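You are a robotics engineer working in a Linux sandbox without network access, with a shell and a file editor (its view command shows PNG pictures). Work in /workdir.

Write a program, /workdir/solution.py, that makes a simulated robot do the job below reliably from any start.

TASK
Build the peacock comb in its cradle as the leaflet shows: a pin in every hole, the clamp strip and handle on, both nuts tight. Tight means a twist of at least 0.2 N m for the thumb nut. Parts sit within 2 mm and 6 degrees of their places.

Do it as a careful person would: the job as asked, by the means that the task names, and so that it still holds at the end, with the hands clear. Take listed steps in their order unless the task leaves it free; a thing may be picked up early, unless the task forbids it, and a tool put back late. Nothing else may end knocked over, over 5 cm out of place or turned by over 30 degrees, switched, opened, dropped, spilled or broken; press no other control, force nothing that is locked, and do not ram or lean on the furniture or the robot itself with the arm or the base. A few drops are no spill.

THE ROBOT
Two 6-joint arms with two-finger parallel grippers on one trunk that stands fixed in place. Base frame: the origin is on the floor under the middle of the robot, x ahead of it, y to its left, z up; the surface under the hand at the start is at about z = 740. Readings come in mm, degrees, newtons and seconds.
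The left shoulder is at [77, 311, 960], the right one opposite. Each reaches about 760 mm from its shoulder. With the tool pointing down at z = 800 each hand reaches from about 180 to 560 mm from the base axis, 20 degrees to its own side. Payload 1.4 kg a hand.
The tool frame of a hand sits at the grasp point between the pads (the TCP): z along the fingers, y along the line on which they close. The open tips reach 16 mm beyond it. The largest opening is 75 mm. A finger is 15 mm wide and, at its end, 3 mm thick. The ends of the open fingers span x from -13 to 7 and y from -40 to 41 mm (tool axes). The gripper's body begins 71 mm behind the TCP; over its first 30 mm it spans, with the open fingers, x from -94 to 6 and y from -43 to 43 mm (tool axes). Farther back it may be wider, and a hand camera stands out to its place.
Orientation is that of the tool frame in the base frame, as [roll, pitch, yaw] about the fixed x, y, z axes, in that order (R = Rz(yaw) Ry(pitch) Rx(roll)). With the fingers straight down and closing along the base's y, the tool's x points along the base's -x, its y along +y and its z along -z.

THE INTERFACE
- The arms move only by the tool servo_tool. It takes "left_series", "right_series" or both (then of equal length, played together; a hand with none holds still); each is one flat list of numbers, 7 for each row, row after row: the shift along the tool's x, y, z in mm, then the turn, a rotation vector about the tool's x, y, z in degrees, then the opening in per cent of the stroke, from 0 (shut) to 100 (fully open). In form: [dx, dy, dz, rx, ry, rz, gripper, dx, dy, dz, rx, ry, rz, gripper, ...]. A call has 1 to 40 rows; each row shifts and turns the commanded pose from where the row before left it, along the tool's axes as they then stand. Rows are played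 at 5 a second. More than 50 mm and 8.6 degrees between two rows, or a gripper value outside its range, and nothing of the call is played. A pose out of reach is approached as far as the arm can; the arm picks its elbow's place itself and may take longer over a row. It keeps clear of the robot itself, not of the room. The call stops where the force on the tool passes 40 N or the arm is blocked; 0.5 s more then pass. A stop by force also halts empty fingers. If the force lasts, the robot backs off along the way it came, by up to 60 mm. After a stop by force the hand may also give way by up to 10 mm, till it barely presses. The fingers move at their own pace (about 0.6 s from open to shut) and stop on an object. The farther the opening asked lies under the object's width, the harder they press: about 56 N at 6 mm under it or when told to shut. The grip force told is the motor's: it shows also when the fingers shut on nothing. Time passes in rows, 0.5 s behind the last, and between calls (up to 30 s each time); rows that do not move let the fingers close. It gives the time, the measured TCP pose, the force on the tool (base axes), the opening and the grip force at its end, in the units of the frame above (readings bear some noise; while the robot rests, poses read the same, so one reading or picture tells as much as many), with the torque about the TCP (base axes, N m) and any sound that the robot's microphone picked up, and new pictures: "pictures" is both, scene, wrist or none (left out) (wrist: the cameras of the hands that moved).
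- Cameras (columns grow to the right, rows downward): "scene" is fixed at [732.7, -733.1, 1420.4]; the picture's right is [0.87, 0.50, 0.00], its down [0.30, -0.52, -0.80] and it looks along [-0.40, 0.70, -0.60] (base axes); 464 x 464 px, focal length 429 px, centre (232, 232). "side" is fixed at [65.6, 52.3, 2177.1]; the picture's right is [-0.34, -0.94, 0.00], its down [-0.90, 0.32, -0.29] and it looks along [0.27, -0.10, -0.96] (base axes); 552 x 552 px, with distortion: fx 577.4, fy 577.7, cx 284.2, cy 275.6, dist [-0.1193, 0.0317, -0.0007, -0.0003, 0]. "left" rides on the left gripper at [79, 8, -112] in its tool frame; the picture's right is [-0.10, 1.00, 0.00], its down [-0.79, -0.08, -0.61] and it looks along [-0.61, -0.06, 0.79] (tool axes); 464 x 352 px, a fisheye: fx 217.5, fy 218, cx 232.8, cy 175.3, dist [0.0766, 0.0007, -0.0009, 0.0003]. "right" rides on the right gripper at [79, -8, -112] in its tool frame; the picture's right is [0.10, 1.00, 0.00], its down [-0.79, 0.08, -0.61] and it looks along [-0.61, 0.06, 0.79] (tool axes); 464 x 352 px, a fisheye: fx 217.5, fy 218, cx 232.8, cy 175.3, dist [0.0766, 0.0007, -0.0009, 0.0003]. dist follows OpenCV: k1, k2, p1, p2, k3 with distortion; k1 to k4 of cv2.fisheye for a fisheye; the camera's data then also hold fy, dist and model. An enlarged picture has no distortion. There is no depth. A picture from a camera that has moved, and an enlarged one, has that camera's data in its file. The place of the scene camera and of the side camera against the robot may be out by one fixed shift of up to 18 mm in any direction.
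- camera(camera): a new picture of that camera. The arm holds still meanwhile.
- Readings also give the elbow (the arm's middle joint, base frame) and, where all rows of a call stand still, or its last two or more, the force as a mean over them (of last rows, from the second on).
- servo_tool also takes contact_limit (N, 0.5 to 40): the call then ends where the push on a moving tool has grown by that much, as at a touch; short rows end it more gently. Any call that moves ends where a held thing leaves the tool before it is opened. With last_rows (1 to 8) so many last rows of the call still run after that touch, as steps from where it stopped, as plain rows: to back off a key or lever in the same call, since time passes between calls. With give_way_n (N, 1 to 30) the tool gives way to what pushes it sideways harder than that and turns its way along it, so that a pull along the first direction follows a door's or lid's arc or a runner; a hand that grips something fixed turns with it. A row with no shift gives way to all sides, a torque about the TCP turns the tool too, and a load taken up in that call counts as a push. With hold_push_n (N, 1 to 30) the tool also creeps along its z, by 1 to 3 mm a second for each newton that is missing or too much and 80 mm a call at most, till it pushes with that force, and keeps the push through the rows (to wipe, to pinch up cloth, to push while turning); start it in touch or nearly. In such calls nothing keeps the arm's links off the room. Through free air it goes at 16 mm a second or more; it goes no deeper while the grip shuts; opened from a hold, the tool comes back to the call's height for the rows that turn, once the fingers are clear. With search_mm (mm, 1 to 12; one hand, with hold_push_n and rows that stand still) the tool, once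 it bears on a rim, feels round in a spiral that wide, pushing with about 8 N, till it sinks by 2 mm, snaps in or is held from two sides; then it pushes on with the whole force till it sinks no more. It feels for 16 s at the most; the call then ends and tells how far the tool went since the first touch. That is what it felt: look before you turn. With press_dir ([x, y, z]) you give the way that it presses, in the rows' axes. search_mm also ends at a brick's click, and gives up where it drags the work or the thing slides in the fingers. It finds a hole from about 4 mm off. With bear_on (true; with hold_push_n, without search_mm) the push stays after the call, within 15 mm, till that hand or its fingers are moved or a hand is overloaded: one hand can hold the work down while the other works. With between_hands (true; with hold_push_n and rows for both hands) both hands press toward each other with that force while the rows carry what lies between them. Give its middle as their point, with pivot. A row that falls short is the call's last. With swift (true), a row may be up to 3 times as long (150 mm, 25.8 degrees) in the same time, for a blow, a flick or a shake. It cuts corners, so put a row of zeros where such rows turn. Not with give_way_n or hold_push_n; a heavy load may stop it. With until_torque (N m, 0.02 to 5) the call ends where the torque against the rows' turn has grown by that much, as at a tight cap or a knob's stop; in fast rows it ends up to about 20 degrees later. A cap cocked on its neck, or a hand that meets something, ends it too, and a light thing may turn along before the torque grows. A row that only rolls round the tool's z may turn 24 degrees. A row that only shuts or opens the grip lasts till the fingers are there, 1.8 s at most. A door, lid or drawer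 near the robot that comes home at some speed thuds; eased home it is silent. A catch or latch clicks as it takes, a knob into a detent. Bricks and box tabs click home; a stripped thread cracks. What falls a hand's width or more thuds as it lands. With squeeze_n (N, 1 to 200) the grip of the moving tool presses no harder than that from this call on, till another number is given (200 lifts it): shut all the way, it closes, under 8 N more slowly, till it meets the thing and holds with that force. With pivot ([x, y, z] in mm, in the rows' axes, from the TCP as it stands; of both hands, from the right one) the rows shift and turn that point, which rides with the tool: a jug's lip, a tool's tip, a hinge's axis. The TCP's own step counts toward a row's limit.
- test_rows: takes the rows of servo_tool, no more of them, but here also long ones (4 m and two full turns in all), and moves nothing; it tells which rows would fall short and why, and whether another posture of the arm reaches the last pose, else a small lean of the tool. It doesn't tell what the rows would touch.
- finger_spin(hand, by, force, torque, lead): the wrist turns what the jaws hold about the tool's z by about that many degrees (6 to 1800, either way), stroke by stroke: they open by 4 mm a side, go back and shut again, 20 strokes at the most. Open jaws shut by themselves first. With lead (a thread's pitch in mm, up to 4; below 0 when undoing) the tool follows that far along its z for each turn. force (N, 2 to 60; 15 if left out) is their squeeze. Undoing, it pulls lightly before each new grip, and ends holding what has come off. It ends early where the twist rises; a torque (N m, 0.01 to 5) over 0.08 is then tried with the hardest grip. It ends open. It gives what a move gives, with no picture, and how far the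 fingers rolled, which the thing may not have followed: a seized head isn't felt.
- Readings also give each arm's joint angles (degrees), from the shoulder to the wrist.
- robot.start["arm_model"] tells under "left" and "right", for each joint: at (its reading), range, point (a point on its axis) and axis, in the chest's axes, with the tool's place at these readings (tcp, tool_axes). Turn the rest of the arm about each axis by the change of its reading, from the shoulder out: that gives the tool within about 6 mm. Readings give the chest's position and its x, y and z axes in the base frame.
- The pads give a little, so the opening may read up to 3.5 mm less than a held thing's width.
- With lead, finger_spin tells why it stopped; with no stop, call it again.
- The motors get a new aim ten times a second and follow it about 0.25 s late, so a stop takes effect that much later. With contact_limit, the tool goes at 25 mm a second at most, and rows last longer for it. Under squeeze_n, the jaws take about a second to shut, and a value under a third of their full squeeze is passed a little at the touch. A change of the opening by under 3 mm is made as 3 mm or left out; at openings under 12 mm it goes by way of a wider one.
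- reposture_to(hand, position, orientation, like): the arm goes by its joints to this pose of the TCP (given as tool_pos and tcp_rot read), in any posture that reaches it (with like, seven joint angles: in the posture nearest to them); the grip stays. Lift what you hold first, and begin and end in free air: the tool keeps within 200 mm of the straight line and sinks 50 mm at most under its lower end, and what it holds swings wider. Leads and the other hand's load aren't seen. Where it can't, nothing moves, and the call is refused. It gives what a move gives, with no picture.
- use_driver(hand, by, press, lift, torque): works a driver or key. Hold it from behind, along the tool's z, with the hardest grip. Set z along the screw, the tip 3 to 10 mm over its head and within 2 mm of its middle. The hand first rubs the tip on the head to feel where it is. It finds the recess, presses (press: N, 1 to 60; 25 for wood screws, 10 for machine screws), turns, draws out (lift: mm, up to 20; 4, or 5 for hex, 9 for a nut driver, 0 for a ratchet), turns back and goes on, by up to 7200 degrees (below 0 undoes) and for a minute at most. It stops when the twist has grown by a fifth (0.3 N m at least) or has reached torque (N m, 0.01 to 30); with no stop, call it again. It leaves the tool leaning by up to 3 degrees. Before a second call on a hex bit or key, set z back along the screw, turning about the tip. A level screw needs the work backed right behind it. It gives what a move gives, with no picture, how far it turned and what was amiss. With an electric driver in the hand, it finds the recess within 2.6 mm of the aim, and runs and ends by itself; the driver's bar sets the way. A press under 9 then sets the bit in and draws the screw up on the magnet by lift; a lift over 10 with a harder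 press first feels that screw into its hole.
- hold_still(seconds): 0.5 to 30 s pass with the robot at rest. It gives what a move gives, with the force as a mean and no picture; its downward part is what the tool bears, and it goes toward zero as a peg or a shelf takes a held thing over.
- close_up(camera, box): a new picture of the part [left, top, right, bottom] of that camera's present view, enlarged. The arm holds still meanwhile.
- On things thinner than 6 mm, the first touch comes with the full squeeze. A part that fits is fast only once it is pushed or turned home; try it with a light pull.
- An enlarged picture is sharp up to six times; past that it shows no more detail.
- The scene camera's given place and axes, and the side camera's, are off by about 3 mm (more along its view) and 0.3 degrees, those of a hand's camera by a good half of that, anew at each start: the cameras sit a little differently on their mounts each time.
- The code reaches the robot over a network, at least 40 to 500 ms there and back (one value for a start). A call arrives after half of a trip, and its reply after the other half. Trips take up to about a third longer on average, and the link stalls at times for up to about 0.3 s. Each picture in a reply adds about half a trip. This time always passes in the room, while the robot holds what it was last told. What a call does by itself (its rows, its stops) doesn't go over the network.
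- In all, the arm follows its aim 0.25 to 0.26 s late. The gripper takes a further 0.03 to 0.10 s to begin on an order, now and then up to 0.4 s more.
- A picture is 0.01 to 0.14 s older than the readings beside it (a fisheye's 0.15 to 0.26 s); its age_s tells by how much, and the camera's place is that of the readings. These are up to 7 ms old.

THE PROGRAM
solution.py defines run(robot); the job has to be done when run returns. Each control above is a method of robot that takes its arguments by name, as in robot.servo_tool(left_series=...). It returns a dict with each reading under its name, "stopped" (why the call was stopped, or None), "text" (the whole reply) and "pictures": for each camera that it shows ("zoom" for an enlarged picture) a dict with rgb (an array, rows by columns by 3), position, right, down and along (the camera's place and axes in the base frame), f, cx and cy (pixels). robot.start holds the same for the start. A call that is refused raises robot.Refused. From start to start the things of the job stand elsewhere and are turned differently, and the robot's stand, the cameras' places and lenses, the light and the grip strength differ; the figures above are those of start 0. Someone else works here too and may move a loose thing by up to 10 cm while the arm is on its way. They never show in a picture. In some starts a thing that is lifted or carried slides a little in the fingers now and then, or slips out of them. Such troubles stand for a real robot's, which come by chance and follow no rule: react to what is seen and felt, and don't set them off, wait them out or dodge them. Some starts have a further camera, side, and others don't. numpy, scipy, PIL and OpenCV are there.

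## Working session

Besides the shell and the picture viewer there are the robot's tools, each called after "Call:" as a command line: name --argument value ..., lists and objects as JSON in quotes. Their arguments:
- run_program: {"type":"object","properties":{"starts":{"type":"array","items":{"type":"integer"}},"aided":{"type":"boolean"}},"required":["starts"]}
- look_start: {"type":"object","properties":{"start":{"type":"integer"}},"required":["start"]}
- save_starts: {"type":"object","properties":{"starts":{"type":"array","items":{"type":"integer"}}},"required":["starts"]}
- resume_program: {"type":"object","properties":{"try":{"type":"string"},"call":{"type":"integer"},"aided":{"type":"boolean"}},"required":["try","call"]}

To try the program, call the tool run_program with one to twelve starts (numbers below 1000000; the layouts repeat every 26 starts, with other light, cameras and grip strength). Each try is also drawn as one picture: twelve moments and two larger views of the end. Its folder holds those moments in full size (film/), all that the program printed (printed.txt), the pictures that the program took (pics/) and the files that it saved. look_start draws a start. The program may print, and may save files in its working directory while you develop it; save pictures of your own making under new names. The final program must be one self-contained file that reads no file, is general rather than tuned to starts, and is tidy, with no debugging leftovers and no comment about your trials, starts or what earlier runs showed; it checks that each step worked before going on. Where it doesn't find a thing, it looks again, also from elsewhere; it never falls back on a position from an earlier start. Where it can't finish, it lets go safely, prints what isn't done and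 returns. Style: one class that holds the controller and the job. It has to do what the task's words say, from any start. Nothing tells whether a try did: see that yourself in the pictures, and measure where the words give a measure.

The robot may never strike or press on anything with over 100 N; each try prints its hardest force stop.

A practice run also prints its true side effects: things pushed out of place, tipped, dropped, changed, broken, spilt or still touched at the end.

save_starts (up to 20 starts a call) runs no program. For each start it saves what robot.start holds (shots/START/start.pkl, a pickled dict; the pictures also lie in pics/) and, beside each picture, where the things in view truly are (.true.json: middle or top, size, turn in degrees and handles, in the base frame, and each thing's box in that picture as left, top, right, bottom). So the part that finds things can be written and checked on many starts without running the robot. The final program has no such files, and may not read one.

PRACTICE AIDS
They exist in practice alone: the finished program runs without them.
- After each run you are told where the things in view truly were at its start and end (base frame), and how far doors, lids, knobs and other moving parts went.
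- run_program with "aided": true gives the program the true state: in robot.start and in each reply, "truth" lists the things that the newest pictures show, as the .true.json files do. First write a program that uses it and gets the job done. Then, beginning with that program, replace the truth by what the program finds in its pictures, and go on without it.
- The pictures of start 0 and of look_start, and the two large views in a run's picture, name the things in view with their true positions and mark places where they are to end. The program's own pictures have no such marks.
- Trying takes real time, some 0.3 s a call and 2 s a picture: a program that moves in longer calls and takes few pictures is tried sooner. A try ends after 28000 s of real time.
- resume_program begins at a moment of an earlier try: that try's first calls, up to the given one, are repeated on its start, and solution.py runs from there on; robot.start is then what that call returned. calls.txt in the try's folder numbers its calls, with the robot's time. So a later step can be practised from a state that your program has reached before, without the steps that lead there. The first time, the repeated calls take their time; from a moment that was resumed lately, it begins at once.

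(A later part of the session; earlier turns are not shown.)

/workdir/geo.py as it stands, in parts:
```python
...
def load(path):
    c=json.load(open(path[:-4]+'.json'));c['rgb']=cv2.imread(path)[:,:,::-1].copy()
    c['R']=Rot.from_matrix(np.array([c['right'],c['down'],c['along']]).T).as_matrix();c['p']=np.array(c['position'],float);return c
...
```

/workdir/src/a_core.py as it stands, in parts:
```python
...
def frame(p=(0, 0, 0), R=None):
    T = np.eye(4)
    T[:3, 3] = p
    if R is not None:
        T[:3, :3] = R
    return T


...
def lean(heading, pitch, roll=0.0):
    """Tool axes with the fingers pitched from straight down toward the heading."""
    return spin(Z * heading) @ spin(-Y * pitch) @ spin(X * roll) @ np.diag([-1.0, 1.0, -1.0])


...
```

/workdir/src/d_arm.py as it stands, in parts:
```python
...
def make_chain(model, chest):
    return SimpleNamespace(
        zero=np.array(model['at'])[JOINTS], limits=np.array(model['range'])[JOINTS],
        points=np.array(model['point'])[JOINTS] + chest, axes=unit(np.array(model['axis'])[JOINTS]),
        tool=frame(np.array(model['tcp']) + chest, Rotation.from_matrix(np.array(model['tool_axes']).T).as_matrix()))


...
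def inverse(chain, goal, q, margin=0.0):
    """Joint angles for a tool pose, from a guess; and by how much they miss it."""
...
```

```bash
cd /workdir && cat src/e_ctrl.py src/f_job.py exp/e3.py dev_hooks.py dv.py
```

```text
# ---------------------------------------------------------------- the controller and the job

class Unfinished(Exception):
    """A step that could not be done."""


class CombBuilder:

    def __init__(self, robot):
        self.robot = robot
        self.reply = robot.start
        self.things = []
        chest = np.array(robot.start['chest position'], float)
        self.hands = []
        for name, side in SIDES.items():
            chain = make_chain(robot.start['arm_model'][name], chest)
            read = read_pose(robot.start, name)
            self.hands.append(SimpleNamespace(
                name=name, side=side, chain=chain, q=chain.zero, slack=np.zeros(6), aim=read, gap=STROKE,
                opening=100.0, to_kit=np.eye(4), load=None, picture=None, view=None,
                eye=inv(read) @ make_view(robot.start['pictures'][name]).pose,
                error=ERROR_START.copy(), error_cov=np.diag(ERROR_SPREAD ** 2),
                drag=DRAG_START.copy(), drag_cov=np.tile(np.diag(DRAG_SPREAD ** 2), (6, 1, 1))))
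        self.take_readings(robot.start)

    # ------------------------------------------------------------ readings

    def take_readings(self, reply):
        self.reply = reply
        for hand in self.hands:
            q = np.array(reply[hand.name + '_joint angles'], float)[JOINTS]
            T, J, _ = forward(hand.chain, q)
            weight = 1 / np.array([0.08, 0.08, 0.08, 0.04, 0.04, 0.04])
            miss = between(T, read_pose(reply, hand.name), T[:3, 3])
            q += np.linalg.lstsq(np.r_[J * weight[:, None], np.eye(6) / 0.03], np.r_[miss * weight, np.zeros(6)], rcond=None)[0]
            self.follow(hand, q)
            hand.gap = reply[hand.name + '_finger_gap']

    def follow(self, hand, q):
        """Notes a change of the joints: it takes up their play, and what was learnt in passing fades."""
        hand.slack = np.clip(hand.slack + (q - hand.q) / (PLAY / 2), -1, 1)
        travel = np.abs(q - hand.q)
        keep = np.r_[np.ones(36), np.full(6, np.exp(-np.linalg.norm(travel) / 30))]
        hand.error = hand.error * keep
        hand.error_cov = hand.error_cov * np.outer(keep, keep) + np.diag((1 - keep ** 2) * ERROR_SPREAD ** 2)
        keep = np.r_[1, 1, 1, np.full(2, np.exp(-np.linalg.norm(travel) / 15))]
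        hand.drag = hand.drag * keep
        hand.drag_cov = hand.drag_cov * np.outer(keep, keep) + np.diag((1 - keep ** 2) * DRAG_SPREAD ** 2)
        hand.q = q

    def pose(self, hand):
        return true_pose(hand, hand.q, hand.slack)[0]

    # ------------------------------------------------------------ moving

    def posture(self, hand, goal, q=None, margin=2.0):
        """Readings at which the tool truly stands at the goal, and by how much they miss it."""
        q = hand.q if q is None else q
        for _ in range(3):
            T = true_pose(hand, q, hand.slack)[0]
            q, miss = inverse(hand.chain, forward(hand.chain, q)[0] @ inv(T) @ goal, q, margin)
        return q, miss

    def line(self, hand, goal, step=15.0, start=None):
        """Postures along the straight way to the goal."""
        q = hand.q if start is None else start
        T = true_pose(hand, q, hand.slack)[0]
        way = between(T, goal, T[:3, 3])
        count = int(max(np.linalg.norm(way[:3]) / step, np.linalg.norm(way[3:]) / 5)) + 1
        path = []
        for share in np.arange(1, count + 1) / count:
            q = self.posture(hand, nudge(way * share, T[:3, 3]) @ T, q)[0]
            path.append(q)
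        return path

    def swing(self, hand, goal, start=None):
        """Postures on the joints' own way to the goal."""
        start = hand.q if start is None else start
        end = self.posture(hand, goal, start)[0]
        count = int(np.abs(end - start).max() / 3.5) + 1
        return [start + (end - start) * (1 - np.cos(np.pi * s)) / 2 for s in np.arange(1, count + 3) / (count + 2)]

    def play(self, hand, path=(), gap=None, picture=False, free=True):
        """Takes the joints along a path, leading each by its friction and play."""
        if gap is not None:
            hand.opening = float(np.clip(100 * gap / STROKE, 0, 100))
        path = np.array([hand.q, *path])
        steps = np.diff(path, axis=0)
        senses = np.sign(steps) * (np.abs(steps).sum(0) > 0.7 * LEAST_STEP)
        stages = [(path[0], 0.8 * senses[0])] if len(steps) else []
        aims = []
        for q, sense in stages + list(zip(path[1:], senses)):
            lead = (drag_terms(hand.chain, q, sense) * hand.drag).sum(1)
            lead += hand.error[12:18] * (hand.slack - np.sign(sense)) * (sense != 0)
            command = np.clip(q + lead, *hand.chain.limits.T)
            aims.append(forward(hand.chain, command)[0])
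        start = hand.q
        for q in path[1:-1]:
            self.follow(hand, q)
        if self.send(hand, aims, picture) and free and len(steps):
            self.learn_drag(hand, command, senses[-1] * (np.abs(path[-1] - start) > 0.7 * LEAST_STEP))

    def send(self, hand, aims, picture):
        """Plays a series of commanded poses; tells whether all of it ran."""
        rows = []
        for aim in aims:
            step = inv(hand.aim) @ aim
            count = int(max(np.linalg.norm(step[:3, 3]) / 45, np.linalg.norm(turn_of(step[:3, :3])) / 8)) + 1
            part = spin(turn_of(step[:3, :3]) / count)
            for k in range(count):
                rows.append([*(step[:3, 3] @ np.linalg.matrix_power(part, k) / count), *turn_of(part), hand.opening])
            hand.aim = aim
        rows.append([0, 0, 0, 0, 0, 0, hand.opening])
        hand.view = hand.picture = None
        while rows:
            series, rows = rows[:40], rows[40:]
            reply = self.robot.servo_tool(**{hand.name + '_series': [float(v) for row in series for v in row]},
                                          pictures='wrist' if picture and not rows else 'none')
            if reply['stopped'] or not rows:
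                break
        self.take_readings(reply)
        hand.picture = reply.get('pictures', {}).get(hand.name)
        if reply['stopped']:
            hand.aim = read_pose(reply, hand.name)
        return not reply['stopped']

    def learn_drag(self, hand, command, sense):
        terms = drag_terms(hand.chain, hand.q, sense)
        for j in np.flatnonzero(sense):
            gain = hand.drag_cov[j] @ terms[j]
            variance = terms[j] @ gain + SCATTER[j] ** 2
            surprise = np.clip(command[j] - hand.q[j] - terms[j] @ hand.drag[j], -0.6, 0.6)
            hand.drag[j] += gain * surprise / variance
            hand.drag_cov[j] -= np.outer(gain, gain) / variance

    def trim(self, hand, goal, weigh, tries=8):
        """Brings the tool to the goal with the fewest joints, till the weighed miss is under 1."""
        choices = (np.arange(1, 64)[:, None] >> np.arange(6)) & 1
        for _ in range(tries):
            T, J, _ = true_pose(hand, hand.q, hand.slack)
            miss, slopes = weigh @ between(T, goal, T[:3, 3]), weigh @ J
            if np.linalg.norm(miss) < 1:
                return True
            best = (np.inf, None)
            for chosen in choices:
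                A = slopes * chosen
                step = np.linalg.solve(A.T @ A + 0.02 * np.eye(6), A.T @ miss)
                step = np.sign(step) * np.maximum(np.abs(step), LEAST_STEP) * chosen
                cost = np.sum((miss - slopes @ step) ** 2) + np.sum((A * SCATTER) ** 2)
                best = min(best, (cost, tuple(step)))
            step = np.array(best[1])
            count = int(np.abs(step).max() / 1.0) + 1
            self.play(hand, [hand.q + step * (k + 1) / count for k in range(count)])
        T = self.pose(hand)
        return np.linalg.norm(weigh @ between(T, goal, T[:3, 3])) < 1

    # ------------------------------------------------------------ looking

    def scenery(self, *left_out):
        """Shapes and poses of all that is known to lie about."""
        return [(DESK, np.eye(4))] + [(t.body, t.pose) for t in self.things if t.pose is not None and not any(t is o for o in left_out)]

    def hand_view(self, hand, picture, T):
        view = make_view(picture)
        view.pose = T @ hand.eye
        view.hidden = [(hand_shape(round(hand.gap)), T)]
        return view

    def look(self, hand):
        """A picture from the hand, placed by the kit's edges in it; this also corrects the hand's pose."""
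        if hand.view is None:
            picture = hand.picture or self.robot.camera(camera=hand.name)['pictures'][hand.name]
            T, _, slopes = true_pose(hand, hand.q, hand.slack)
            view = self.hand_view(hand, picture, T)
            cov = slopes @ hand.error_cov @ slopes.T + spread(0.2, 0.04)
            pivot, others = T[:3, 3], self.scenery()
            seen = fit([view], KIT, np.eye(4), cov, pivot, others)
            if seen.found < 0.35 or np.trace(cov[:3, :3]) > 30:
                wide = cov + spread(3, 1)
                for guess in search([view], KIT, np.eye(4), wide, pivot, others, keep=2):
                    other = fit([view], KIT, np.eye(4), cov, pivot, others, guess=guess)
                    seen = other if other.support > seen.support else seen
            view.sure = seen.found > 0.3 and seen.count > 100
            if view.sure:
                gain = hand.error_cov @ slopes.T @ np.linalg.inv(cov)
                hand.error = hand.error + gain @ between(T, inv(seen.pose) @ T, pivot)
                hand.error_cov = hand.error_cov - gain @ (cov - seen.cov) @ gain.T
                view.pose = inv(seen.pose) @ view.pose
                view.hidden = [(view.hidden[0][0], inv(seen.pose) @ T)]
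            view.seen = seen
            hand.view = view
        return hand.view

    def zoom(self, hand, points, margin=8):
        """An enlarged picture round these points."""
        view = self.look(hand)
        pixels = project(view, np.asarray(points, float))
        half = np.clip(np.ptp(pixels, axis=0).max() / 2 + margin, 39, 170)
        middle = np.clip((pixels.min(0) + pixels.max(0)) / 2, half, view.size - half)
        box = [int(round(v)) for v in (*(middle - half), *(middle + half))]
        return self.hand_view(hand, self.robot.close_up(camera=hand.name, box=box)['pictures']['zoom'], view.pose @ inv(hand.eye))

    def find_kit(self):
        T, middle = frame((480, 0, 0)), 780 * Z
        view = make_view(self.robot.start['pictures']['scene'])
        T = search([view], KIT, T, spread((60, 90, 4), (0.2, 0.2, 10)), at(T, middle), [(DESK, T)], count=12000, blurs=(8, 5, 3))[0]
        seen = fit([view], KIT, T, spread(8, (0.3, 0.3, 1)), at(T, middle), [(DESK, T)])
        place = frame(at(seen.pose, middle) * (1, 1, 0), spin(turn_of(seen.pose[:3, :3]) * Z))
        for hand in self.hands:
            hand.to_kit = inv(place)

    def heading(self, hand, point):
        """The direction from the shoulder to a point."""
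        x, y, _ = np.asarray(point) - at(hand.to_kit, hand.chain.points[0])
        return np.arctan2(y, x) / DEG

    # ------------------------------------------------------------ getting ready

    def park(self, hand):
        self.play(hand, self.swing(hand, hand.to_kit @ frame((265, 440 * hand.side, 1010), lean(0, 0))))

    def aimed(self, hand, point, pitch):
        return frame(point, lean(self.heading(hand, point), pitch))

    def calibrate(self, hand):
        """Finds the hand against the kit, and its camera against its fingers."""
        for point, pitch in (((-130, 120 * hand.side, 940), 15), ((-150, 30 * hand.side, 880), 5)):
            self.play(hand, self.swing(hand, self.aimed(hand, point, pitch)), gap=STROKE, picture=True)
            view = self.look(hand)
        T = view.pose @ inv(hand.eye)
        views = [self.zoom(hand, at(T, [(7, y, 16), (-15, y, 0), (7, y, -10)])) for y in (hand.gap / 2, -hand.gap / 2)]
        for view in views:
            view.hidden = []
        fingers = shape(finger_solids(hand.gap, (FINGER_END, FINGER_ROOT)))
        seen = fit(views, fingers, T, spread(2, 0.17), views[0].pose[:3, 3], [(KIT, np.eye(4))] + self.scenery(), 5, (36, 12, 4))
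        log('fingers', between(np.eye(4), inv(T) @ seen.pose, np.zeros(3)), seen.found)
        hand.eye = inv(seen.pose) @ T @ hand.eye
        hand.error[30:36] += between(np.eye(4), inv(T) @ seen.pose, np.zeros(3))
        hand.view = None

    # ------------------------------------------------------------ taking and placing

    def measure(self, hand, thing, pose, cov, pivot=None, passes=(24, 8, 3)):
        """Fits a thing to an enlarged picture of the place where it should be."""
        view = self.zoom(hand, at(pose, thing.body.points))
        seen = fit([view], thing.body, pose, cov, pivot, [(KIT, np.eye(4))] + self.scenery(thing), 4, passes)
        log('   measure', thing.name, between(pose, seen.pose, pose[:3, 3]), 'found %.2f n %d' % (seen.found, seen.count), np.sqrt(np.diag(seen.cov)))
        snap(thing.name, view, [(thing.body, seen.pose), (KIT, np.eye(4))])
        return seen

    def watch_load(self, hand):
        """Measures how the load sits between the fingers."""
        thing, T = hand.load, self.look(hand).pose @ inv(hand.eye)
        pose = T @ hand.grip
        seen = self.measure(hand, thing, pose, spread((1, 0.7, 1), (1.5, 3, 1.5), T[:3, :3]), at(T, (0, 0, 11)))
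        hand.grip = inv(T) @ seen.pose
        log('   grip', hand.grip[:3, 3], hand.grip[:3, 2])
        return seen

    def hover(self, hand, entry, height):
        """The pose from which the shoulder alone sinks the tool by this height to the entry pose."""
        q = self.posture(hand, entry)[0]
        J = true_pose(hand, q, hand.slack)[1]
        q = q + np.eye(6)[1] * height / J[2, 1]
        return true_pose(hand, q, hand.slack)[0], J[:, 1]

    def sink(self, hand, depth, picture=False):
        J = true_pose(hand, hand.q, hand.slack)[1]
        count = int(depth / 3) + 1
        self.play(hand, [hand.q - np.eye(6)[1] * depth / J[2, 1] * (k + 1) / count for k in range(count)], picture=picture, free=False)

    def upright(self, hand, place):
        """The tool pose that sets the load upright at the place with the least turn."""
        T = self.pose(hand)
        axis = (T @ hand.grip)[:3, 2]
        R = spin(np.cross(axis, Z) / DEG) @ T[:3, :3]
        return frame(place - R @ hand.grip[:3, 3], R)

    def take_pin(self, hand, pin):
        R = lean(self.heading(hand, pin.pose[:3, 3]), 36)
        G = frame(at(pin.pose, (0, 0, 7.5)) - R @ (1.5, 0, 12), R)
        self.play(hand, self.swing(hand, frame(Z * 45) @ G), gap=28)
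        self.play(hand, self.line(hand, frame(Z * 16) @ G), picture=True)
        self.measure(hand, pin, pin.pose, spread((0.7, 0.7, 0.5), 2))
        self.play(hand, self.line(hand, frame(Z * 1) @ G, 5))
        self.trim(hand, G, demands(G, at(G, (0, 0, 12)), 1.2, 1.2, 3))
        self.play(hand, gap=0, picture=True)
        T = self.look(hand).pose @ inv(hand.eye)
        hand.load, hand.grip, pin.pose = pin, inv(T) @ pin.pose, None
        log('   grip', hand.grip[:3, 3], hand.grip[:3, 2])
        hand.grip[1, 3] = 0
        self.watch_load(hand)
        self.play(hand, self.line(hand, frame(Z * 58) @ T, 8) , picture=True, free=False)
        self.watch_load(hand)
        self.play(hand, self.line(hand, frame(Z * 102) @ T))

    def set_pin(self, hand, hole):
        pin = hand.load
        mouth = np.array([*hole, BAR_TOP])
        R = lean(self.heading(hand, mouth), 36)
        self.play(hand, self.swing(hand, frame(mouth + Z * 100 - R @ hand.grip[:3, 3], R)))
        self.play(hand, self.line(hand, self.upright(hand, mouth + Z * 62)), picture=True)
        self.watch_load(hand)
        for _ in range(4):
            G, slide = self.hover(hand, self.upright(hand, mouth + Z * PIN_SHANK), 6)
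            tip = at(G @ hand.grip, -Z * PIN_SHANK)
            weigh = demands(G, tip, 0.8, 2.5, 2.5, slide[:3] + np.cross(slide[3:] * DEG, tip - G[:3, 3]))
            miss = np.linalg.norm(weigh @ between(self.pose(hand), G, G[:3, 3]))
            log('   miss', miss)
            if miss < 1.4:
                break
            self.trim(hand, G, weigh)
            self.look(hand)
        self.watch_load(hand)
        self.sink(hand, at(self.pose(hand) @ hand.grip, -Z * PIN_SHANK)[2] - BAR_TOP + 6, picture=True)
        self.watch_load(hand)
        self.play(hand, self.line(hand, self.upright(hand, mouth + Z * 20), 5), picture=True, free=False)
        self.watch_load(hand)
        self.play(hand, self.line(hand, self.upright(hand, mouth), 4), picture=True, free=False)
        self.watch_load(hand)
        self.play(hand, gap=24)
        hand.load, pin.pose = None, frame(mouth)
        self.play(hand, self.line(hand, frame(Z * 45) @ self.pose(hand)), picture=True)
        self.measure(hand, pin, pin.pose, spread((0.7, 0.7, 3), 2))


def run(robot):
    b=CombBuilder(robot);b.find_kit()
    for hand in b.hands: b.park(hand)
    b.things=[SimpleNamespace(name='pin',body=PIN,pose=frame((RACK_X,y*s,RACK_TOP))) for s in (1,-1) for y in RACK_Y]
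    for hand,pins,holes in ((b.hands[0],b.things[:2],NEAR_ROW[:2]),(b.hands[1],b.things[4:6],NEAR_ROW[2:])):
        b.calibrate(hand)
        b.play(hand,b.line(hand,frame(Z*60)@b.pose(hand)))
        for pin,hole in zip(pins,holes):
            b.take_pin(hand,pin);b.set_pin(hand,hole)
        b.play(hand,b.line(hand,frame(Z*40)@b.pose(hand)))
        b.park(hand)


# ================= dev hooks
import pickle,time,traceback
np.set_printoptions(precision=2,suppress=True,linewidth=220)
_LOG=open('dev.txt','w');_DATA=[]
def log(*a): print(*a,file=_LOG,flush=True)
def _draw(view,things,others=(),s=2,sp=3.0):
    im=cv2.resize(view.rgb.astype(np.uint8),None,fx=s,fy=s,interpolation=cv2.INTER_CUBIC)
    for i,(b,T) in enumerate(things):
        l=outline(view,b,T,[*others,*[t for j,t in enumerate(things) if j!=i],*getattr(view,'hidden',())],sp)
        for u,sg in zip(project(view,l.points),l.sign):
            cv2.circle(im,tuple(int(round(x)) for x in ((u+.5)*s-.5)*4),3,(0,255,0) if sg else (0,255,255),-1,cv2.LINE_AA,2)
    return im
_N=[0]
def snap(tag,view,things,s=1.5):
    _N[0]+=1;cv2.imwrite('v%03d_%s.jpg'%(_N[0],tag),_draw(view,things,s=s,sp=5.0)[:,:,::-1]);log('   snap',_N[0],tag)
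class _Counter:
    def __init__(s,r): s._r=r;s.n=0
    def __getattr__(s,k):
        v=getattr(s._r,k)
        if k in('start','Refused') or not callable(v): return v
        def f(*a,**kw):
            s.n+=1;r=v(*a,**kw)
            extra=[l for l in r.get('text','').split('\n') if l and not l.startswith(('time_s','left_','right_','chest','left joints','right joints'))]
            if r.get('stopped') or (extra and k not in('camera','close_up')): log('  !! call',s.n,k,r.get('stopped'),extra)
            return r
        return f
_play=CombBuilder.play
def _p(self,hand,path=(),*a,**k):
    q0=hand.q;T0=self.pose(hand);want=true_pose(hand,path[-1],hand.slack)[0] if len(path) else T0
    r=_play(self,hand,path,*a,**k);T=self.pose(hand);n=hand.name
    log('#%d'%self.robot.n,n[0],'t%.0f'%self.reply['time_s'],'rows',len(path),'at',T[:3,3].round(1),'err',between(want,T,want[:3,3]).round(1),'dq',(path[-1]-q0).round(1) if len(path) else '','F',self.reply[n+'_ft_force'],self.reply[n+'_moment'],'gap',hand.gap,self.reply[n+'_grasp_force'])
    _DATA.append(dict(kind='play',h=n,q0=q0,path=np.array(path),q=hand.q,cmd=inverse(hand.chain,hand.aim,hand.q)[0],free=k.get('free',True),tau=torques(hand.chain,hand.q),drag=hand.drag.copy(),n=self.robot.n))
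    return r
CombBuilder.play=_p
_look=CombBuilder.look
def _l(self,hand,*a,**k):
    new=hand.view is None;T0=self.pose(hand);v=_look(self,hand,*a,**k)
    if new:
        log('   look#%d'%self.robot.n,hand.name[0],'corr',between(T0,v.pose@inv(hand.eye),T0[:3,3]),'found %.2f n %d'%(v.seen.found,v.seen.count),'sd',np.sqrt(np.diag(v.seen.cov)),'' if v.sure else 'UNSURE')
        _DATA.append(dict(kind='look',h=hand.name,q=hand.q,slack=hand.slack,cam=v.pose,eye=hand.eye,cov=v.seen.cov,found=v.seen.found,n=self.robot.n,gap=hand.gap,error=hand.error.copy(),to_kit=hand.to_kit,chain=hand.chain))
    return v
CombBuilder.look=_l
_run=run
def run(robot):
    try: _run(_Counter(robot))
    except Exception: log(traceback.format_exc());print(traceback.format_exc()[-800:])
    pickle.dump(_DATA,open('log.pkl','wb'))
"""dev helpers"""
import json,pickle,glob,time,sys
exec(''.join(open(f).read() for f in sorted(glob.glob('/workdir/src/[a-d]_*.py'))))
np.set_printoptions(precision=2,suppress=True,linewidth=220)
def loadpic(path):
    c=json.load(open(path[:-4]+'.json'));c['rgb']=cv2.imread(path)[:,:,::-1].copy();return c
def draw(view,things,others=(),s=2,sp=3.0):
    im=cv2.resize(view.rgb.astype(np.uint8),None,fx=s,fy=s,interpolation=cv2.INTER_CUBIC)
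    for i,(b,T) in enumerate(things):
        l=outline(view,b,T,[*others,*[t for j,t in enumerate(things) if j!=i],*getattr(view,'hidden',())],sp)
        for u,sg in zip(project(view,l.points),l.sign):
            cv2.circle(im,tuple(int(round(x)) for x in ((u+.5)*s-.5)*4),3,(0,255,0) if sg else (0,255,255),-1,cv2.LINE_AA,2)
    return im
def save(ims,path,cols=2):
    h=max(i.shape[0] for i in ims);w=max(i.shape[1] for i in ims);rows=(len(ims)+cols-1)//cols
    M=np.zeros((h*rows,w*min(cols,len(ims)),3),np.uint8)
    for k,i in enumerate(ims): M[k//cols*h:k//cols*h+i.shape[0],k%cols*w:k%cols*w+i.shape[1]]=i
    cv2.imwrite(path,M[:,:,::-1])
def tcp(r,h): return frame(r[h+'_tool_pos'],Rotation.from_euler('xyz',r[h+'_tcp_rot'],degrees=True).as_matrix())
```

```bash
cd /workdir && ls runs/011_start0 | head -80 && cat mont.py && head -c 9000 runs/011_start0/dev.txt
```

```text
calls.txt
dev.txt
film
film.png
log.pkl
pics
printed.txt
solution.py
v001_pin.jpg
v002_pin.jpg
v003_pin.jpg
v004_pin.jpg
v005_pin.jpg
v006_pin.jpg
v007_pin.jpg
v008_pin.jpg
v009_pin.jpg
v010_pin.jpg
v011_pin.jpg
v012_pin.jpg
v013_pin.jpg
v014_pin.jpg
v015_pin.jpg
v016_pin.jpg
v017_pin.jpg
v018_pin.jpg
v019_pin.jpg
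v020_pin.jpg
v021_pin.jpg
v022_pin.jpg
v023_pin.jpg
v024_pin.jpg
v025_pin.jpg
v026_pin.jpg
v027_pin.jpg
v028_pin.jpg
v029_pin.jpg
v030_pin.jpg
v031_pin.jpg
v032_pin.jpg
v033_pin.jpg
v034_pin.jpg
v035_pin.jpg
v036_pin.jpg
import sys
from PIL import Image
def mont(files,out,cols=2,scale=1.0):
    ims=[Image.open(f).convert('RGB') for f in files]
    if scale!=1: ims=[i.resize((int(i.width*scale),int(i.height*scale)),Image.LANCZOS) for i in ims]
    w=max(i.width for i in ims);h=max(i.height for i in ims)
    rows=(len(ims)+cols-1)//cols
    M=Image.new('RGB',(w*cols,h*rows))
    for k,i in enumerate(ims): M.paste(i,((k%cols)*w,(k//cols)*h))
    M.save(out)
if __name__=='__main__':
    mont(sys.argv[4:],sys.argv[1],int(sys.argv[2]),float(sys.argv[3]))
#1 l t4 rows 3 at [-243.9  460.4 1010.7] err [ 0.  -0.1  0.7  0.2 -0.2 -0. ] dq [ 2.5 -1.8  1.9  0.1 -0.9  2.2] F [1.3, 1.0, 0.5] [0.02, -0.01, -0.05] gap 75.1 0.0
#2 r t6 rows 4 at [-244.4 -419.1 1011.1] err [ 0.3  0.5  1.1 -0.2 -0.1 -0. ] dq [ 4.8 -1.4  1.9  0.  -0.7  4.5] F [2.1, -1.9, 0.9] [-0.01, -0.01, 0.01] gap 75.1 0.0
#3 l t11 rows 20 at [-130.9  118.9  936.7] err [-0.9 -1.1 -3.3  0.1  0.5 -0. ] dq [ 61.4  16.1  -3.9 -26.9  -0.1  29.3] F [-2.0, 2.6, -0.6] [-0.01, 0.05, -0.07] gap 75.1 0.1
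   look#3 l corr [-2.39  0.61 -1.69  0.98  0.44 -0.9 ] found 0.74 n 670 sd [0.47 0.45 0.53 0.08 0.16 0.07] 
#4 l t15 rows 8 at [-149.9   30.3  881.2] err [ 0.1  0.3  1.2 -0.2  0.1  0. ] dq [ 11.5  20.3 -18.2   6.5  -0.3   0.5] F [-1.8, 3.1, -0.1] [0.0, -0.01, -0.01] gap 75.1 0.0
   look#4 l corr [ 2.04  0.8  -1.29  0.36  0.02  0.14] found 0.68 n 661 sd [0.31 0.34 0.44 0.09 0.14 0.06] 
fingers [ 1.51  1.13 -1.41  0.15 -0.43 -0.09] 0.5460636275582554
#7 l t18 rows 5 at [-147.8   32.4  938.9] err [ 0.4 -0.6 -2.3 -0.1 -0.1 -0.2] dq [ -0.   -0.7 -12.6  13.2  -0.   -0. ] F [-2.7, 2.6, -1.4] [-0.01, -0.05, 0.0] gap 75.1 0.1
#8 l t23 rows 19 at [ 14.8 204.4 869.6] err [ 0.4  3.  -0.5  0.6  0.3  0.4] dq [-29.8 -11.1  38.9 -58.4   0.2   0.2] F [3.8, -1.2, 0.1] [0.03, 0.04, 0.01] gap 27.9 0.1
#9 l t25 rows 2 at [ 14.8 201.4 840.4] err [ 0.5 -0.1 -0.7  0.1 -0.2  0. ] dq [ 0.2  2.6  3.3 -6.3 -0.5  0.1] F [2.9, -1.5, 2.1] [0.06, 0.05, 0.0] gap 27.9 0.1
   look#9 l corr [ 1.92  2.45  1.72 -0.07 -0.12  0.02] found 0.63 n 753 sd [0.21 0.2  0.16 0.06 0.13 0.07] 
   measure pin [0.43 0.1  0.33 0.84 2.12 2.55] found 0.41 n 185 [0.24 0.08 0.14 0.1  0.24 1.67]
   snap 1 pin
#11 l t28 rows 4 at [ 14.3 201.6 825.8] err [-0.   0.2 -0.3  0.1  0.1 -0.1] dq [ 0.3  1.6  1.5 -2.8  0.1  0.3] F [-1.8, 0.3, 1.5] [0.03, 0.09, 0.02] gap 27.9 0.0
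#12 l t29 rows 0 at [ 14.4 201.5 825.4] err [ 0.1 -0.1 -0.4 -0.1 -0.1  0. ] dq  F [0.2, 0.3, 2.3] [0.03, 0.09, -0.01] gap 10.3 55.9
   look#12 l corr [ 0.26  0.05 -0.06 -0.05  0.02 -0.03] found 0.69 n 719 sd [0.17 0.17 0.12 0.05 0.12 0.06] 
   grip [ 6.32 -0.17 18.07] [-0.59 -0.   -0.81]
   measure pin [ 0.49 -0.05 -0.28  0.69  1.96 -1.6 ] found 0.48 n 147 [0.32 0.12 0.14 0.11 0.23 1.37]
   snap 2 pin
   grip [ 6.1   0.07 18.58] [-0.62 -0.   -0.79]
#14 l t32 rows 8 at [ 13.8 201.4 881.5] err [-0.9 -0.2 -1.8  0.1  0.2 -0.1] dq [-0.  -5.6 -5.9 11.5 -0.  -0. ] F [-0.3, 0.1, -1.4] [0.03, -0.05, -0.03] gap 10.3 56.5
   look#14 l corr [ 0.49  0.23  0.4  -0.08 -0.13  0.07] found 0.74 n 830 sd [0.21 0.22 0.21 0.05 0.08 0.05] 
   measure pin [ 0.93 -0.29 -0.41 -0.22  0.43  1.69] found 0.37 n 202 [0.31 0.1  0.15 0.11 0.25 1.37]
   snap 3 pin
   grip [ 5.55  0.03 19.48] [-0.62  0.   -0.78]
#16 l t35 rows 4 at [ 14.  201.5 924.7] err [-0.7 -0.1 -2.7  0.1  0.3  0. ] dq [-0.  -2.8 -6.6  9.3 -0.  -0. ] F [0.0, 0.2, -1.2] [-0.01, -0.04, 0.0] gap 10.3 56.2
#17 l t38 rows 7 at [-19.6  80.4 926.8] err [-2.5  0.  -1.  -0.2  0.4  0.1] dq [14.7  3.  -5.2  1.7 -0.   0.2] F [-3.0, 2.4, -1.3] [-0.01, 0.01, 0.02] gap 10.3 56.1
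#18 l t40 rows 3 at [-19.2  79.8 887.9] err [-1.4 -0.9 -1.6 -0.2  0.1 -0.2] dq [  0.1   0.5   9.3 -12.5   0.5  -0.2] F [0.6, 0.7, 1.4] [-0.02, 0.05, -0.01] gap 10.3 55.8
   look#18 l corr [ 0.27 -0.45  0.78  0.1  -0.12  0.01] found 0.70 n 785 sd [0.27 0.16 0.27 0.06 0.09 0.07] 
   measure pin [ 0.97 -0.77 -0.4  -0.48 -0.62 -0.18] found 0.46 n 202 [0.28 0.17 0.13 0.16 0.23 1.36]
   snap 4 pin
   grip [ 4.84 -0.18 20.55] [-0.61  0.   -0.79]
   miss 3.8024112959754186
#20 l t42 rows 2 at [-18.3  80.1 882.8] err [-0.5  0.  -1.3  0.   0.2  0. ] dq [ 0.   0.6  0.  -0.4  0.  -1.4] F [-1.2, 1.3, 0.1] [0.03, 0.02, 0.03] gap 10.3 55.8
   look#21 l corr [-0.64  0.41 -0.65  0.12  0.06  0.01] found 0.68 n 781 sd [0.22 0.15 0.22 0.05 0.07 0.06] 
   miss 1.2531084045306984
   measure pin [ 0.13 -0.04  0.02  0.07  0.06  0.09] found 0.48 n 203 [0.27 0.17 0.13 0.17 0.23 1.36]
   snap 5 pin
   grip [ 4.73 -0.15 20.62] [-0.61  0.   -0.79]
#23 l t45 rows 4 at [-19.1  80.6 875.4] err [ 1.2 -0.7  3.5 -0.2 -0.5  0. ] dq [0.  1.3 0.  0.  0.  0. ] F [-1.9, 1.8, 1.3] [-0.01, 0.01, -0.01] gap 10.3 55.9
   look#23 l corr [ 0.01 -0.02  0.2   0.02 -0.01  0.01] found 0.68 n 802 sd [0.2  0.13 0.2  0.05 0.07 0.05] 
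   measure pin [ 0.23 -0.17 -0.12  0.03  0.03 -0.12] found 0.51 n 197 [0.26 0.17 0.13 0.16 0.24 1.36]
   snap 6 pin
   grip [ 4.57 -0.18 20.89] [-0.61  0.   -0.79]
#25 l t48 rows 6 at [-18.2  80.8 849.1] err [ 0.7 -1.   1.   0.  -0.3 -0.1] dq [-0.4  2.   3.9 -6.7 -0.8  0.1] F [0.5, -0.3, 0.6] [0.04, 0.05, 0.01] gap 10.3 56.2
   look#25 l corr [-0.18  0.14  0.01  0.09  0.1   0.01] found 0.69 n 748 sd [0.21 0.11 0.16 0.05 0.09 0.06] 
   measure pin [ 0.39 -0.45 -0.22  0.03 -0.19 -0.19] found 0.55 n 137 [0.23 0.16 0.11 0.13 0.17 1.35]
   snap 7 pin
   grip [ 4.26 -0.37 21.41] [-0.61  0.   -0.79]
#27 l t51 rows 6 at [-17.8  81.3 829. ] err [ 1.5 -0.9  0.7 -0.1 -0.3 -0. ] dq [-0.2  2.1  1.8 -3.6 -0.4  0. ] F [0.8, -0.9, 1.7] [0.04, 0.07, 0.03] gap 10.3 55.5
   look#27 l corr [ 0.01 -0.43  0.18  0.    0.05 -0.01] found 0.67 n 762 sd [0.19 0.1  0.13 0.04 0.09 0.06] 
   measure pin [-0.62  0.61  0.23  0.39  0.05  0.2 ] found 0.44 n 143 [0.25 0.17 0.11 0.13 0.19 1.37]
   snap 8 pin
   grip [ 4.78 -0.16 20.71] [-0.61 -0.   -0.79]
#29 l t53 rows 0 at [-19.5  81.9 826.7] err [-1.7  1.  -2.5  0.1  0.1 -0. ] dq  F [0.0, -0.8, 0.7] [0.04, 0.03, 0.01] gap 24.3 0.0
#30 l t55 rows 4 at [-19.   81.5 871.4] err [ 0.5 -0.4 -0.3  0.   0.  -0. ] dq [-0.  -4.5 -4.2  8.8 -0.  -0. ] F [-1.1, 0.3, -1.7] [0.0, -0.05, 0.0] gap 24.3 0.0
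   look#30 l corr [-0.05  0.14 -0.16  0.03  0.05  0.  ] found 0.67 n 808 sd [0.23 0.14 0.22 0.05 0.08 0.06] 
   measure pin [ 0.67 -0.58 -0.59 -0.46 -0.69  0.15] found 0.50 n 182 [0.21 0.14 0.18 0.16 0.25 1.46]
   snap 9 pin
#32 l t59 rows 8 at [ 14.2 241.1 870.9] err [-0.  -1.9  0.8  0.  -0.  -0.2] dq [-19.5  -3.    4.2   0.7   0.8   1. ] F [1.9, -0.6, -0.3] [0.0, -0.04, -0.07] gap 28.3 0.0
#33 l t60 rows 2 at [ 13.4 242.8 839.9] err [-0.8 -0.2 -1.2  0.1  0.2  0. ] dq [-0.2  2.9  3.1 -6.  -0.1 -0.1] F [0.5, 0.1, 1.5] [-0.05, 0.06, -0.02] gap 28.3 0.1
   look#33 l corr [ 0.39 -0.14  0.24 -0.18 -0.05  0.11] found 0.68 n 689 sd [0.16 0.21 0.11 0.06 0.1  0.09] 
   measure pin [-0.2   0.05 -0.13  0.54  2.32 -2.96] found 0.44 n 177 [0.27 0.06 0.14 0.08 0.25 1.75]
   snap 10 pin
#35 l t63 rows 3 at [ 13.7 242.9 825.5] err [-0.5 -0.1 -0.6 -0.1 -0.   0.1] dq [-0.   1.6  1.2 -2.9  0.  -0.2] F [0.1, 0.0, 2.0] [-0.03, 0.06, 0.02] gap 28.3 0.0
#36 l t64 rows 0 at [ 13.6 242.7 825.1] err [-0.2 -0.1 -0.4  0.   0.1 -0.2] dq  F [-0.7, -0.1, 0.7] [-0.01, 0.03, 0.07] gap 10.4 56.2
   look#36 l corr [ 0.04  0.06 -0.1  -0.07 -0.    0.05] found 0.69 n 651 sd [0.15 0.18 0.1  0.05 0.1  0.08] 
   grip [ 5.41  0.32 18.36] [-0.59 -0.   -0.81]
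   measure pin [ 1.16 -0.3  -0.27  0.42  3.18 -2.75] found 0.35 n 134 [0.3  0.09 0.13 0.11 0.23 1.4 ]
   snap 11 pin
   grip [ 4.6  -0.1  19.28] [-0.63 -0.   -0.78]
#38 l t68 rows 8 at [ 13.6 242.7 881.8] err [ 0.  -0.1 -1.2  0.  -0.1  0. ] dq [-0.  -5.8 -5.9 11.8 -0.  -0. ] F [0.7, -0.7, -1.8] [-0.02, 0.01, -0.01] gap 10.4 55.6
   look#38 l corr [ 0.2  -0.01  0.13 -0.02 -0.05  0.05] found 0.75 n 726 sd [0.19 0.25 0.16 0.07 0.08 0.07] 
   measure pin [ 0.24 -0.09 -0.1  -0.15 -0.28 -1.45] found 0.38 n 197 [0.31 0.09 0.14 0.1  0.26 1.4 ]
   snap 12 pin
   grip [ 4.46 -0.15 19.51] [-0.63 -0.   -0.78]
#40 l t70 rows 4 at [ 14.1 243.1 926.2] err [ 0.5  0.3 -0.8 -0.  -0.3  0.1] dq [-0.1 -2.8 -6.7  9.7 -0.1 -0.1] F [-0.4, -0.9, -1.3] [-0.03, -0.03, 0.05] gap 10.4 56.0
#41 l t74 rows 9 at [-18.6  35.1 927.4] err [-1.1 -2.3  0.2 -0.3  0.3  0. ] dq [ 23.9  10.2 -15.8   5.6  -0.1   0.2] F [-3.1, 2.6, -1.7] [-0.04, -0.01, -0.02] gap 10.4 55.9
#42 l t75 rows 3 at [-17.8  37.8 884. ] err [ 0.5 -0.2 -4.8  0.1  0.1 -0.1] dq [ -0.2  -0.6  11.2 -13.7   0.2  -0.3] F [-2.0, 0.5, -0.5] [-0.01, -0.02, 0.04] gap 10.4 56.5
   look#42 l corr [-0.19 -0.69 -0.55  0.17  0.02 -0.08] found 0.70 n 671 sd [0.24 0.16 0.25 0.06 0.08 0.07] 
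   measure pin [ 0.05  0.06 -0.   -0.15 -0.03 -1.23] found 0.35 n 198 [0.26 0.19 0.12 0.16 0.21 1.41]
   snap 13 pin
   grip [ 4.45 -0.07 19.52] [-0.63  0.   -0.78]
   miss 1.9152105534414168
#44 l t78 rows 1 at [-17.6  37.  883.9] err [-0.8  0.4 -0.3  0.1  0.2  0.1] dq [ 0.   0.   0.  -0.4  0.  -0.3] F [-3.1, 1.8, -0.1] [0.03, -0.02, 0.03] gap 10.4 55.9
#45 l t79 rows 1 at [-17.5  37.3 883.9] err [-0.1  0.1  0.1  0.   0.  -0.1] dq [ 0.   0.   0.   0.   0.  -0.2] F [-1.7, 0.8, -0.4] [-0.05, -0.02, 0.05] gap 10.4 55.7
#46 l t80 rows 1 at [-17.4  37.2 884. ] err [ 0.2  0.1  0.1 -0.  -0.   0.1] dq [0.  0.  0.  0.  0.  0.2] F [0.5, -0.3, -0.9] [0.03, 0.01, 0.0] gap 10.4 55.5
#47 l t82 rows 1 at [-17.4  37.2 884. ] err [ 0.1  0.2 -0.   0.1 -0.1 -0.2] dq [0.  0.  0.  0.  0.  0.2] F [0.4, 0.1, 0.1] [0.0, 0.02, -0.03] gap 10.4 56.6
#48 l t83 rows 1 at [-17.5  37.1 884. ] err [ 0.1  0.1  0.   0.1 -0.1 -0.2] dq [0.  0.  0.  0.  0.  0.2] F [0.6, 0
```

View /workdir/start0/pics/000_scene.png

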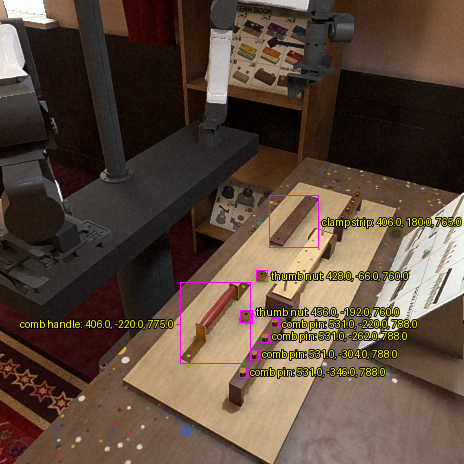

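```bash
cd /workdir && python3 mont.py tmp/m.png 3 0.9 runs/011_start0/v00{1,2,3,5,7,9}_pin.jpg
```

```text
(no output)
```

View /workdir/tmp/m.png

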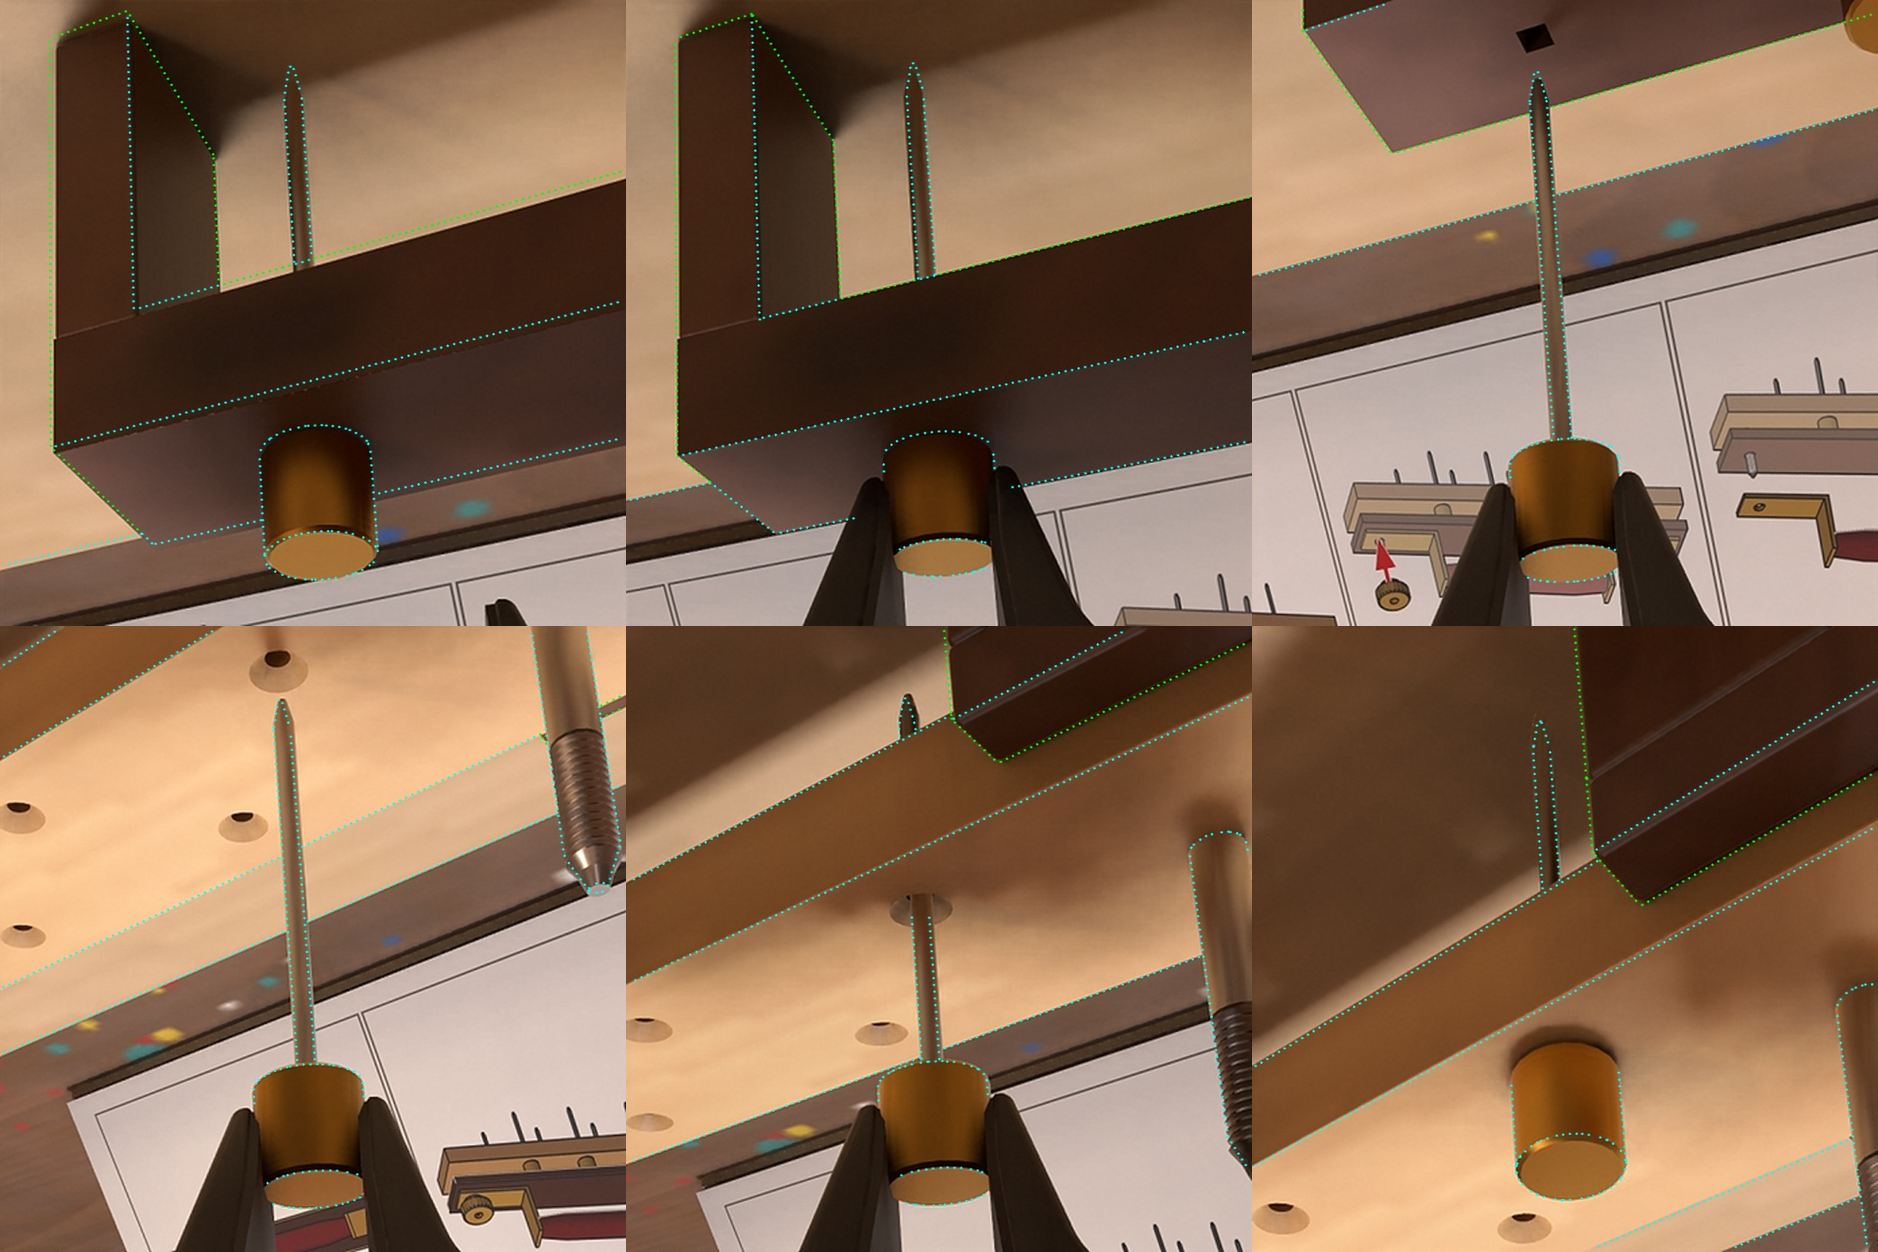

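```bash
cd /workdir && cat > tmp/a.py <<'E'
exec(open('/workdir/dv.py').read())
for s in range(16):
    st=pickle.load(open(f'shots/{s}/start.pkl','rb'));p=st['pictures']['scene']
    print(s,np.round(p['position']),np.round(p['along'],2),round(p['f']),p.get('model'),'side' in st['pictures'] and np.round(st['pictures']['side']['position']),st['chest position'])
st=pickle.load(open('shots/0/start.pkl','rb'))
ch=make_chain(st['arm_model']['left'],np.array(st['chest position']))
print(ch.limits,ch.zero,ch.points,ch.axes,sep='\n')
for y in (38,88,138,188):
  for p in (0,8,15,20,25,30):
    ok=[];q=np.array([0,50,70,30,90,0.])
    for h in range(-180,180,10):
        G=frame((511,y,842),lean(h,p)@np.eye(3))
        best=None
        for q6 in (-100,0,100):
            q,m=inverse(ch,G,np.array([30,50,70,30,90,q6*1.]),2)
            if m<0.5: best=q;break
        ok.append('.' if best is None else '%d'%min(9,best[2]//10))
    print(y,'%2d'%p,''.join(ok))
E
python3 tmp/a.py
```

```text
0 [ 733. -733. 1420.] [-0.4  0.7 -0.6] 429 None [  66.   52. 2177.] [-0.1, -0.0, 960.0]
1 [ 213. -580. 1686.] [ 0.21  0.5  -0.84] 407 None [ 219.  531. 1687.] [-0.3, 0.1, 960.0]
2 [ 306. -640. 1590.] [ 0.22  0.67 -0.71] 551 None [ 870.  476. 1552.] [-0.2, 0.1, 960.0]
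3 [ 410. -699. 1568.] [ 0.11  0.66 -0.74] 429 None [ 768.  530. 1568.] [-0.1, -0.1, 960.1]
4 [ 282.  637. 1609.] [ 0.2  -0.66 -0.72] 505 None [ 633. -755. 1475.] [-0.2, -0.1, 960.1]
5 [-548. -608. 2142.] [ 0.57  0.34 -0.74] 637 None [ 763.  520. 1614.] [-0.2, -0.0, 960.1]
6 [ 394.  818. 1434.] [ 0.12 -0.8  -0.59] 557 None [ 851.  479. 1636.] [0.2, 0.1, 960.0]
7 [ 378. -623. 1657.] [ 0.13  0.63 -0.77] 514 None [ -62.  356. 1656.] [-0.2, 0.0, 960.0]
8 [  55.  396. 1701.] [ 0.34 -0.37 -0.86] 415 None [ 201. -496. 1702.] [0.0, -0.0, 960.1]
9 [  89. -421. 1667.] [ 0.31  0.46 -0.83] 409 None [ 504. -763. 1945.] [0.2, 0.1, 960.0]
10 [ 418.  810. 1389.] [ 0.1 -0.8 -0.6] 512 None [  452. -1025.  1661.] [-0.0, -0.2, 960.1]
11 [ 466. -737. 1491.] [-0.    0.75 -0.66] 492 None [  67.  241. 2162.] [0.1, -0.0, 960.1]
12 [ 689. -528. 1635.] [-0.3   0.46 -0.83] 517 None [-150.  670. 2238.] [0.2, -0.0, 959.9]
13 [ 252. -550. 1672.] [ 0.25  0.59 -0.77] 559 None [ 136.  524. 1671.] [0.1, 0.0, 960.1]
14 [ 711. -592. 1622.] [-0.35  0.47 -0.81] 463 None [ 161. -879. 1876.] [-0.1, -0.1, 960.1]
15 [ 477. -745. 1482.] [-0.    0.75 -0.66] 482 None [ 372.  672. 1481.] [0.1, 0.2, 960.2]
[[-148.  173.]
 [ -88.  118.]
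 [   2.  175.]
 [ -88.   88.]
 [   2.  178.]
 [-118.  118.]]
[-31.8    4.97  92.51  82.18  90.88 -31.49]
[[  59.9  300.   919.1]
 [  76.9  310.5  960. ]
 [  96.3  322.6 1223. ]
 [ 309.4  454.7 1250.6]
 [ 343.4  475.7 1176.8]
 [ 309.7  455.5 1141.3]]
[[ 0.    0.   -1.  ]
 [-0.53  0.85  0.  ]
 [-0.53  0.85  0.  ]
 [-0.53  0.85  0.  ]
 [ 0.85  0.53  0.01]
 [ 0.   -0.02  1.  ]]
38  0 ...433...................334........
38  8 ....................................
38 15 .......23334444444443332............
38 20 .......23445555555554432............
38 25 .......34556666666665543............
38 30 .......34567777777776543............
88  0 ....554432............234455........
88  8 ....444444443333333344444444........
88 15 ....344455555555555555554443........
88 20 .....3445566666776666655443.........
88 25 ......44566777777777766543..........
88 30 ......34567788888888776543..........
138  0 ....6665544332.....2334455666.......
138  8 .....66555555555555555555556........
138 15 .....55566666666666666666555........
138 20 .....45566677777777777666554........
138 25 ......5566778888888887766554........
138 30 ......456778899999998877654.........
188  0 .....776665544443344445556677.......
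188  8 .....666666666666666666666666.......
188 15 ......66667777777777777766666.......
188 20 ......6667777888888887777666........
188 25 ......5667788889999888877665........
188 30 ......5567888999999999887665........
```

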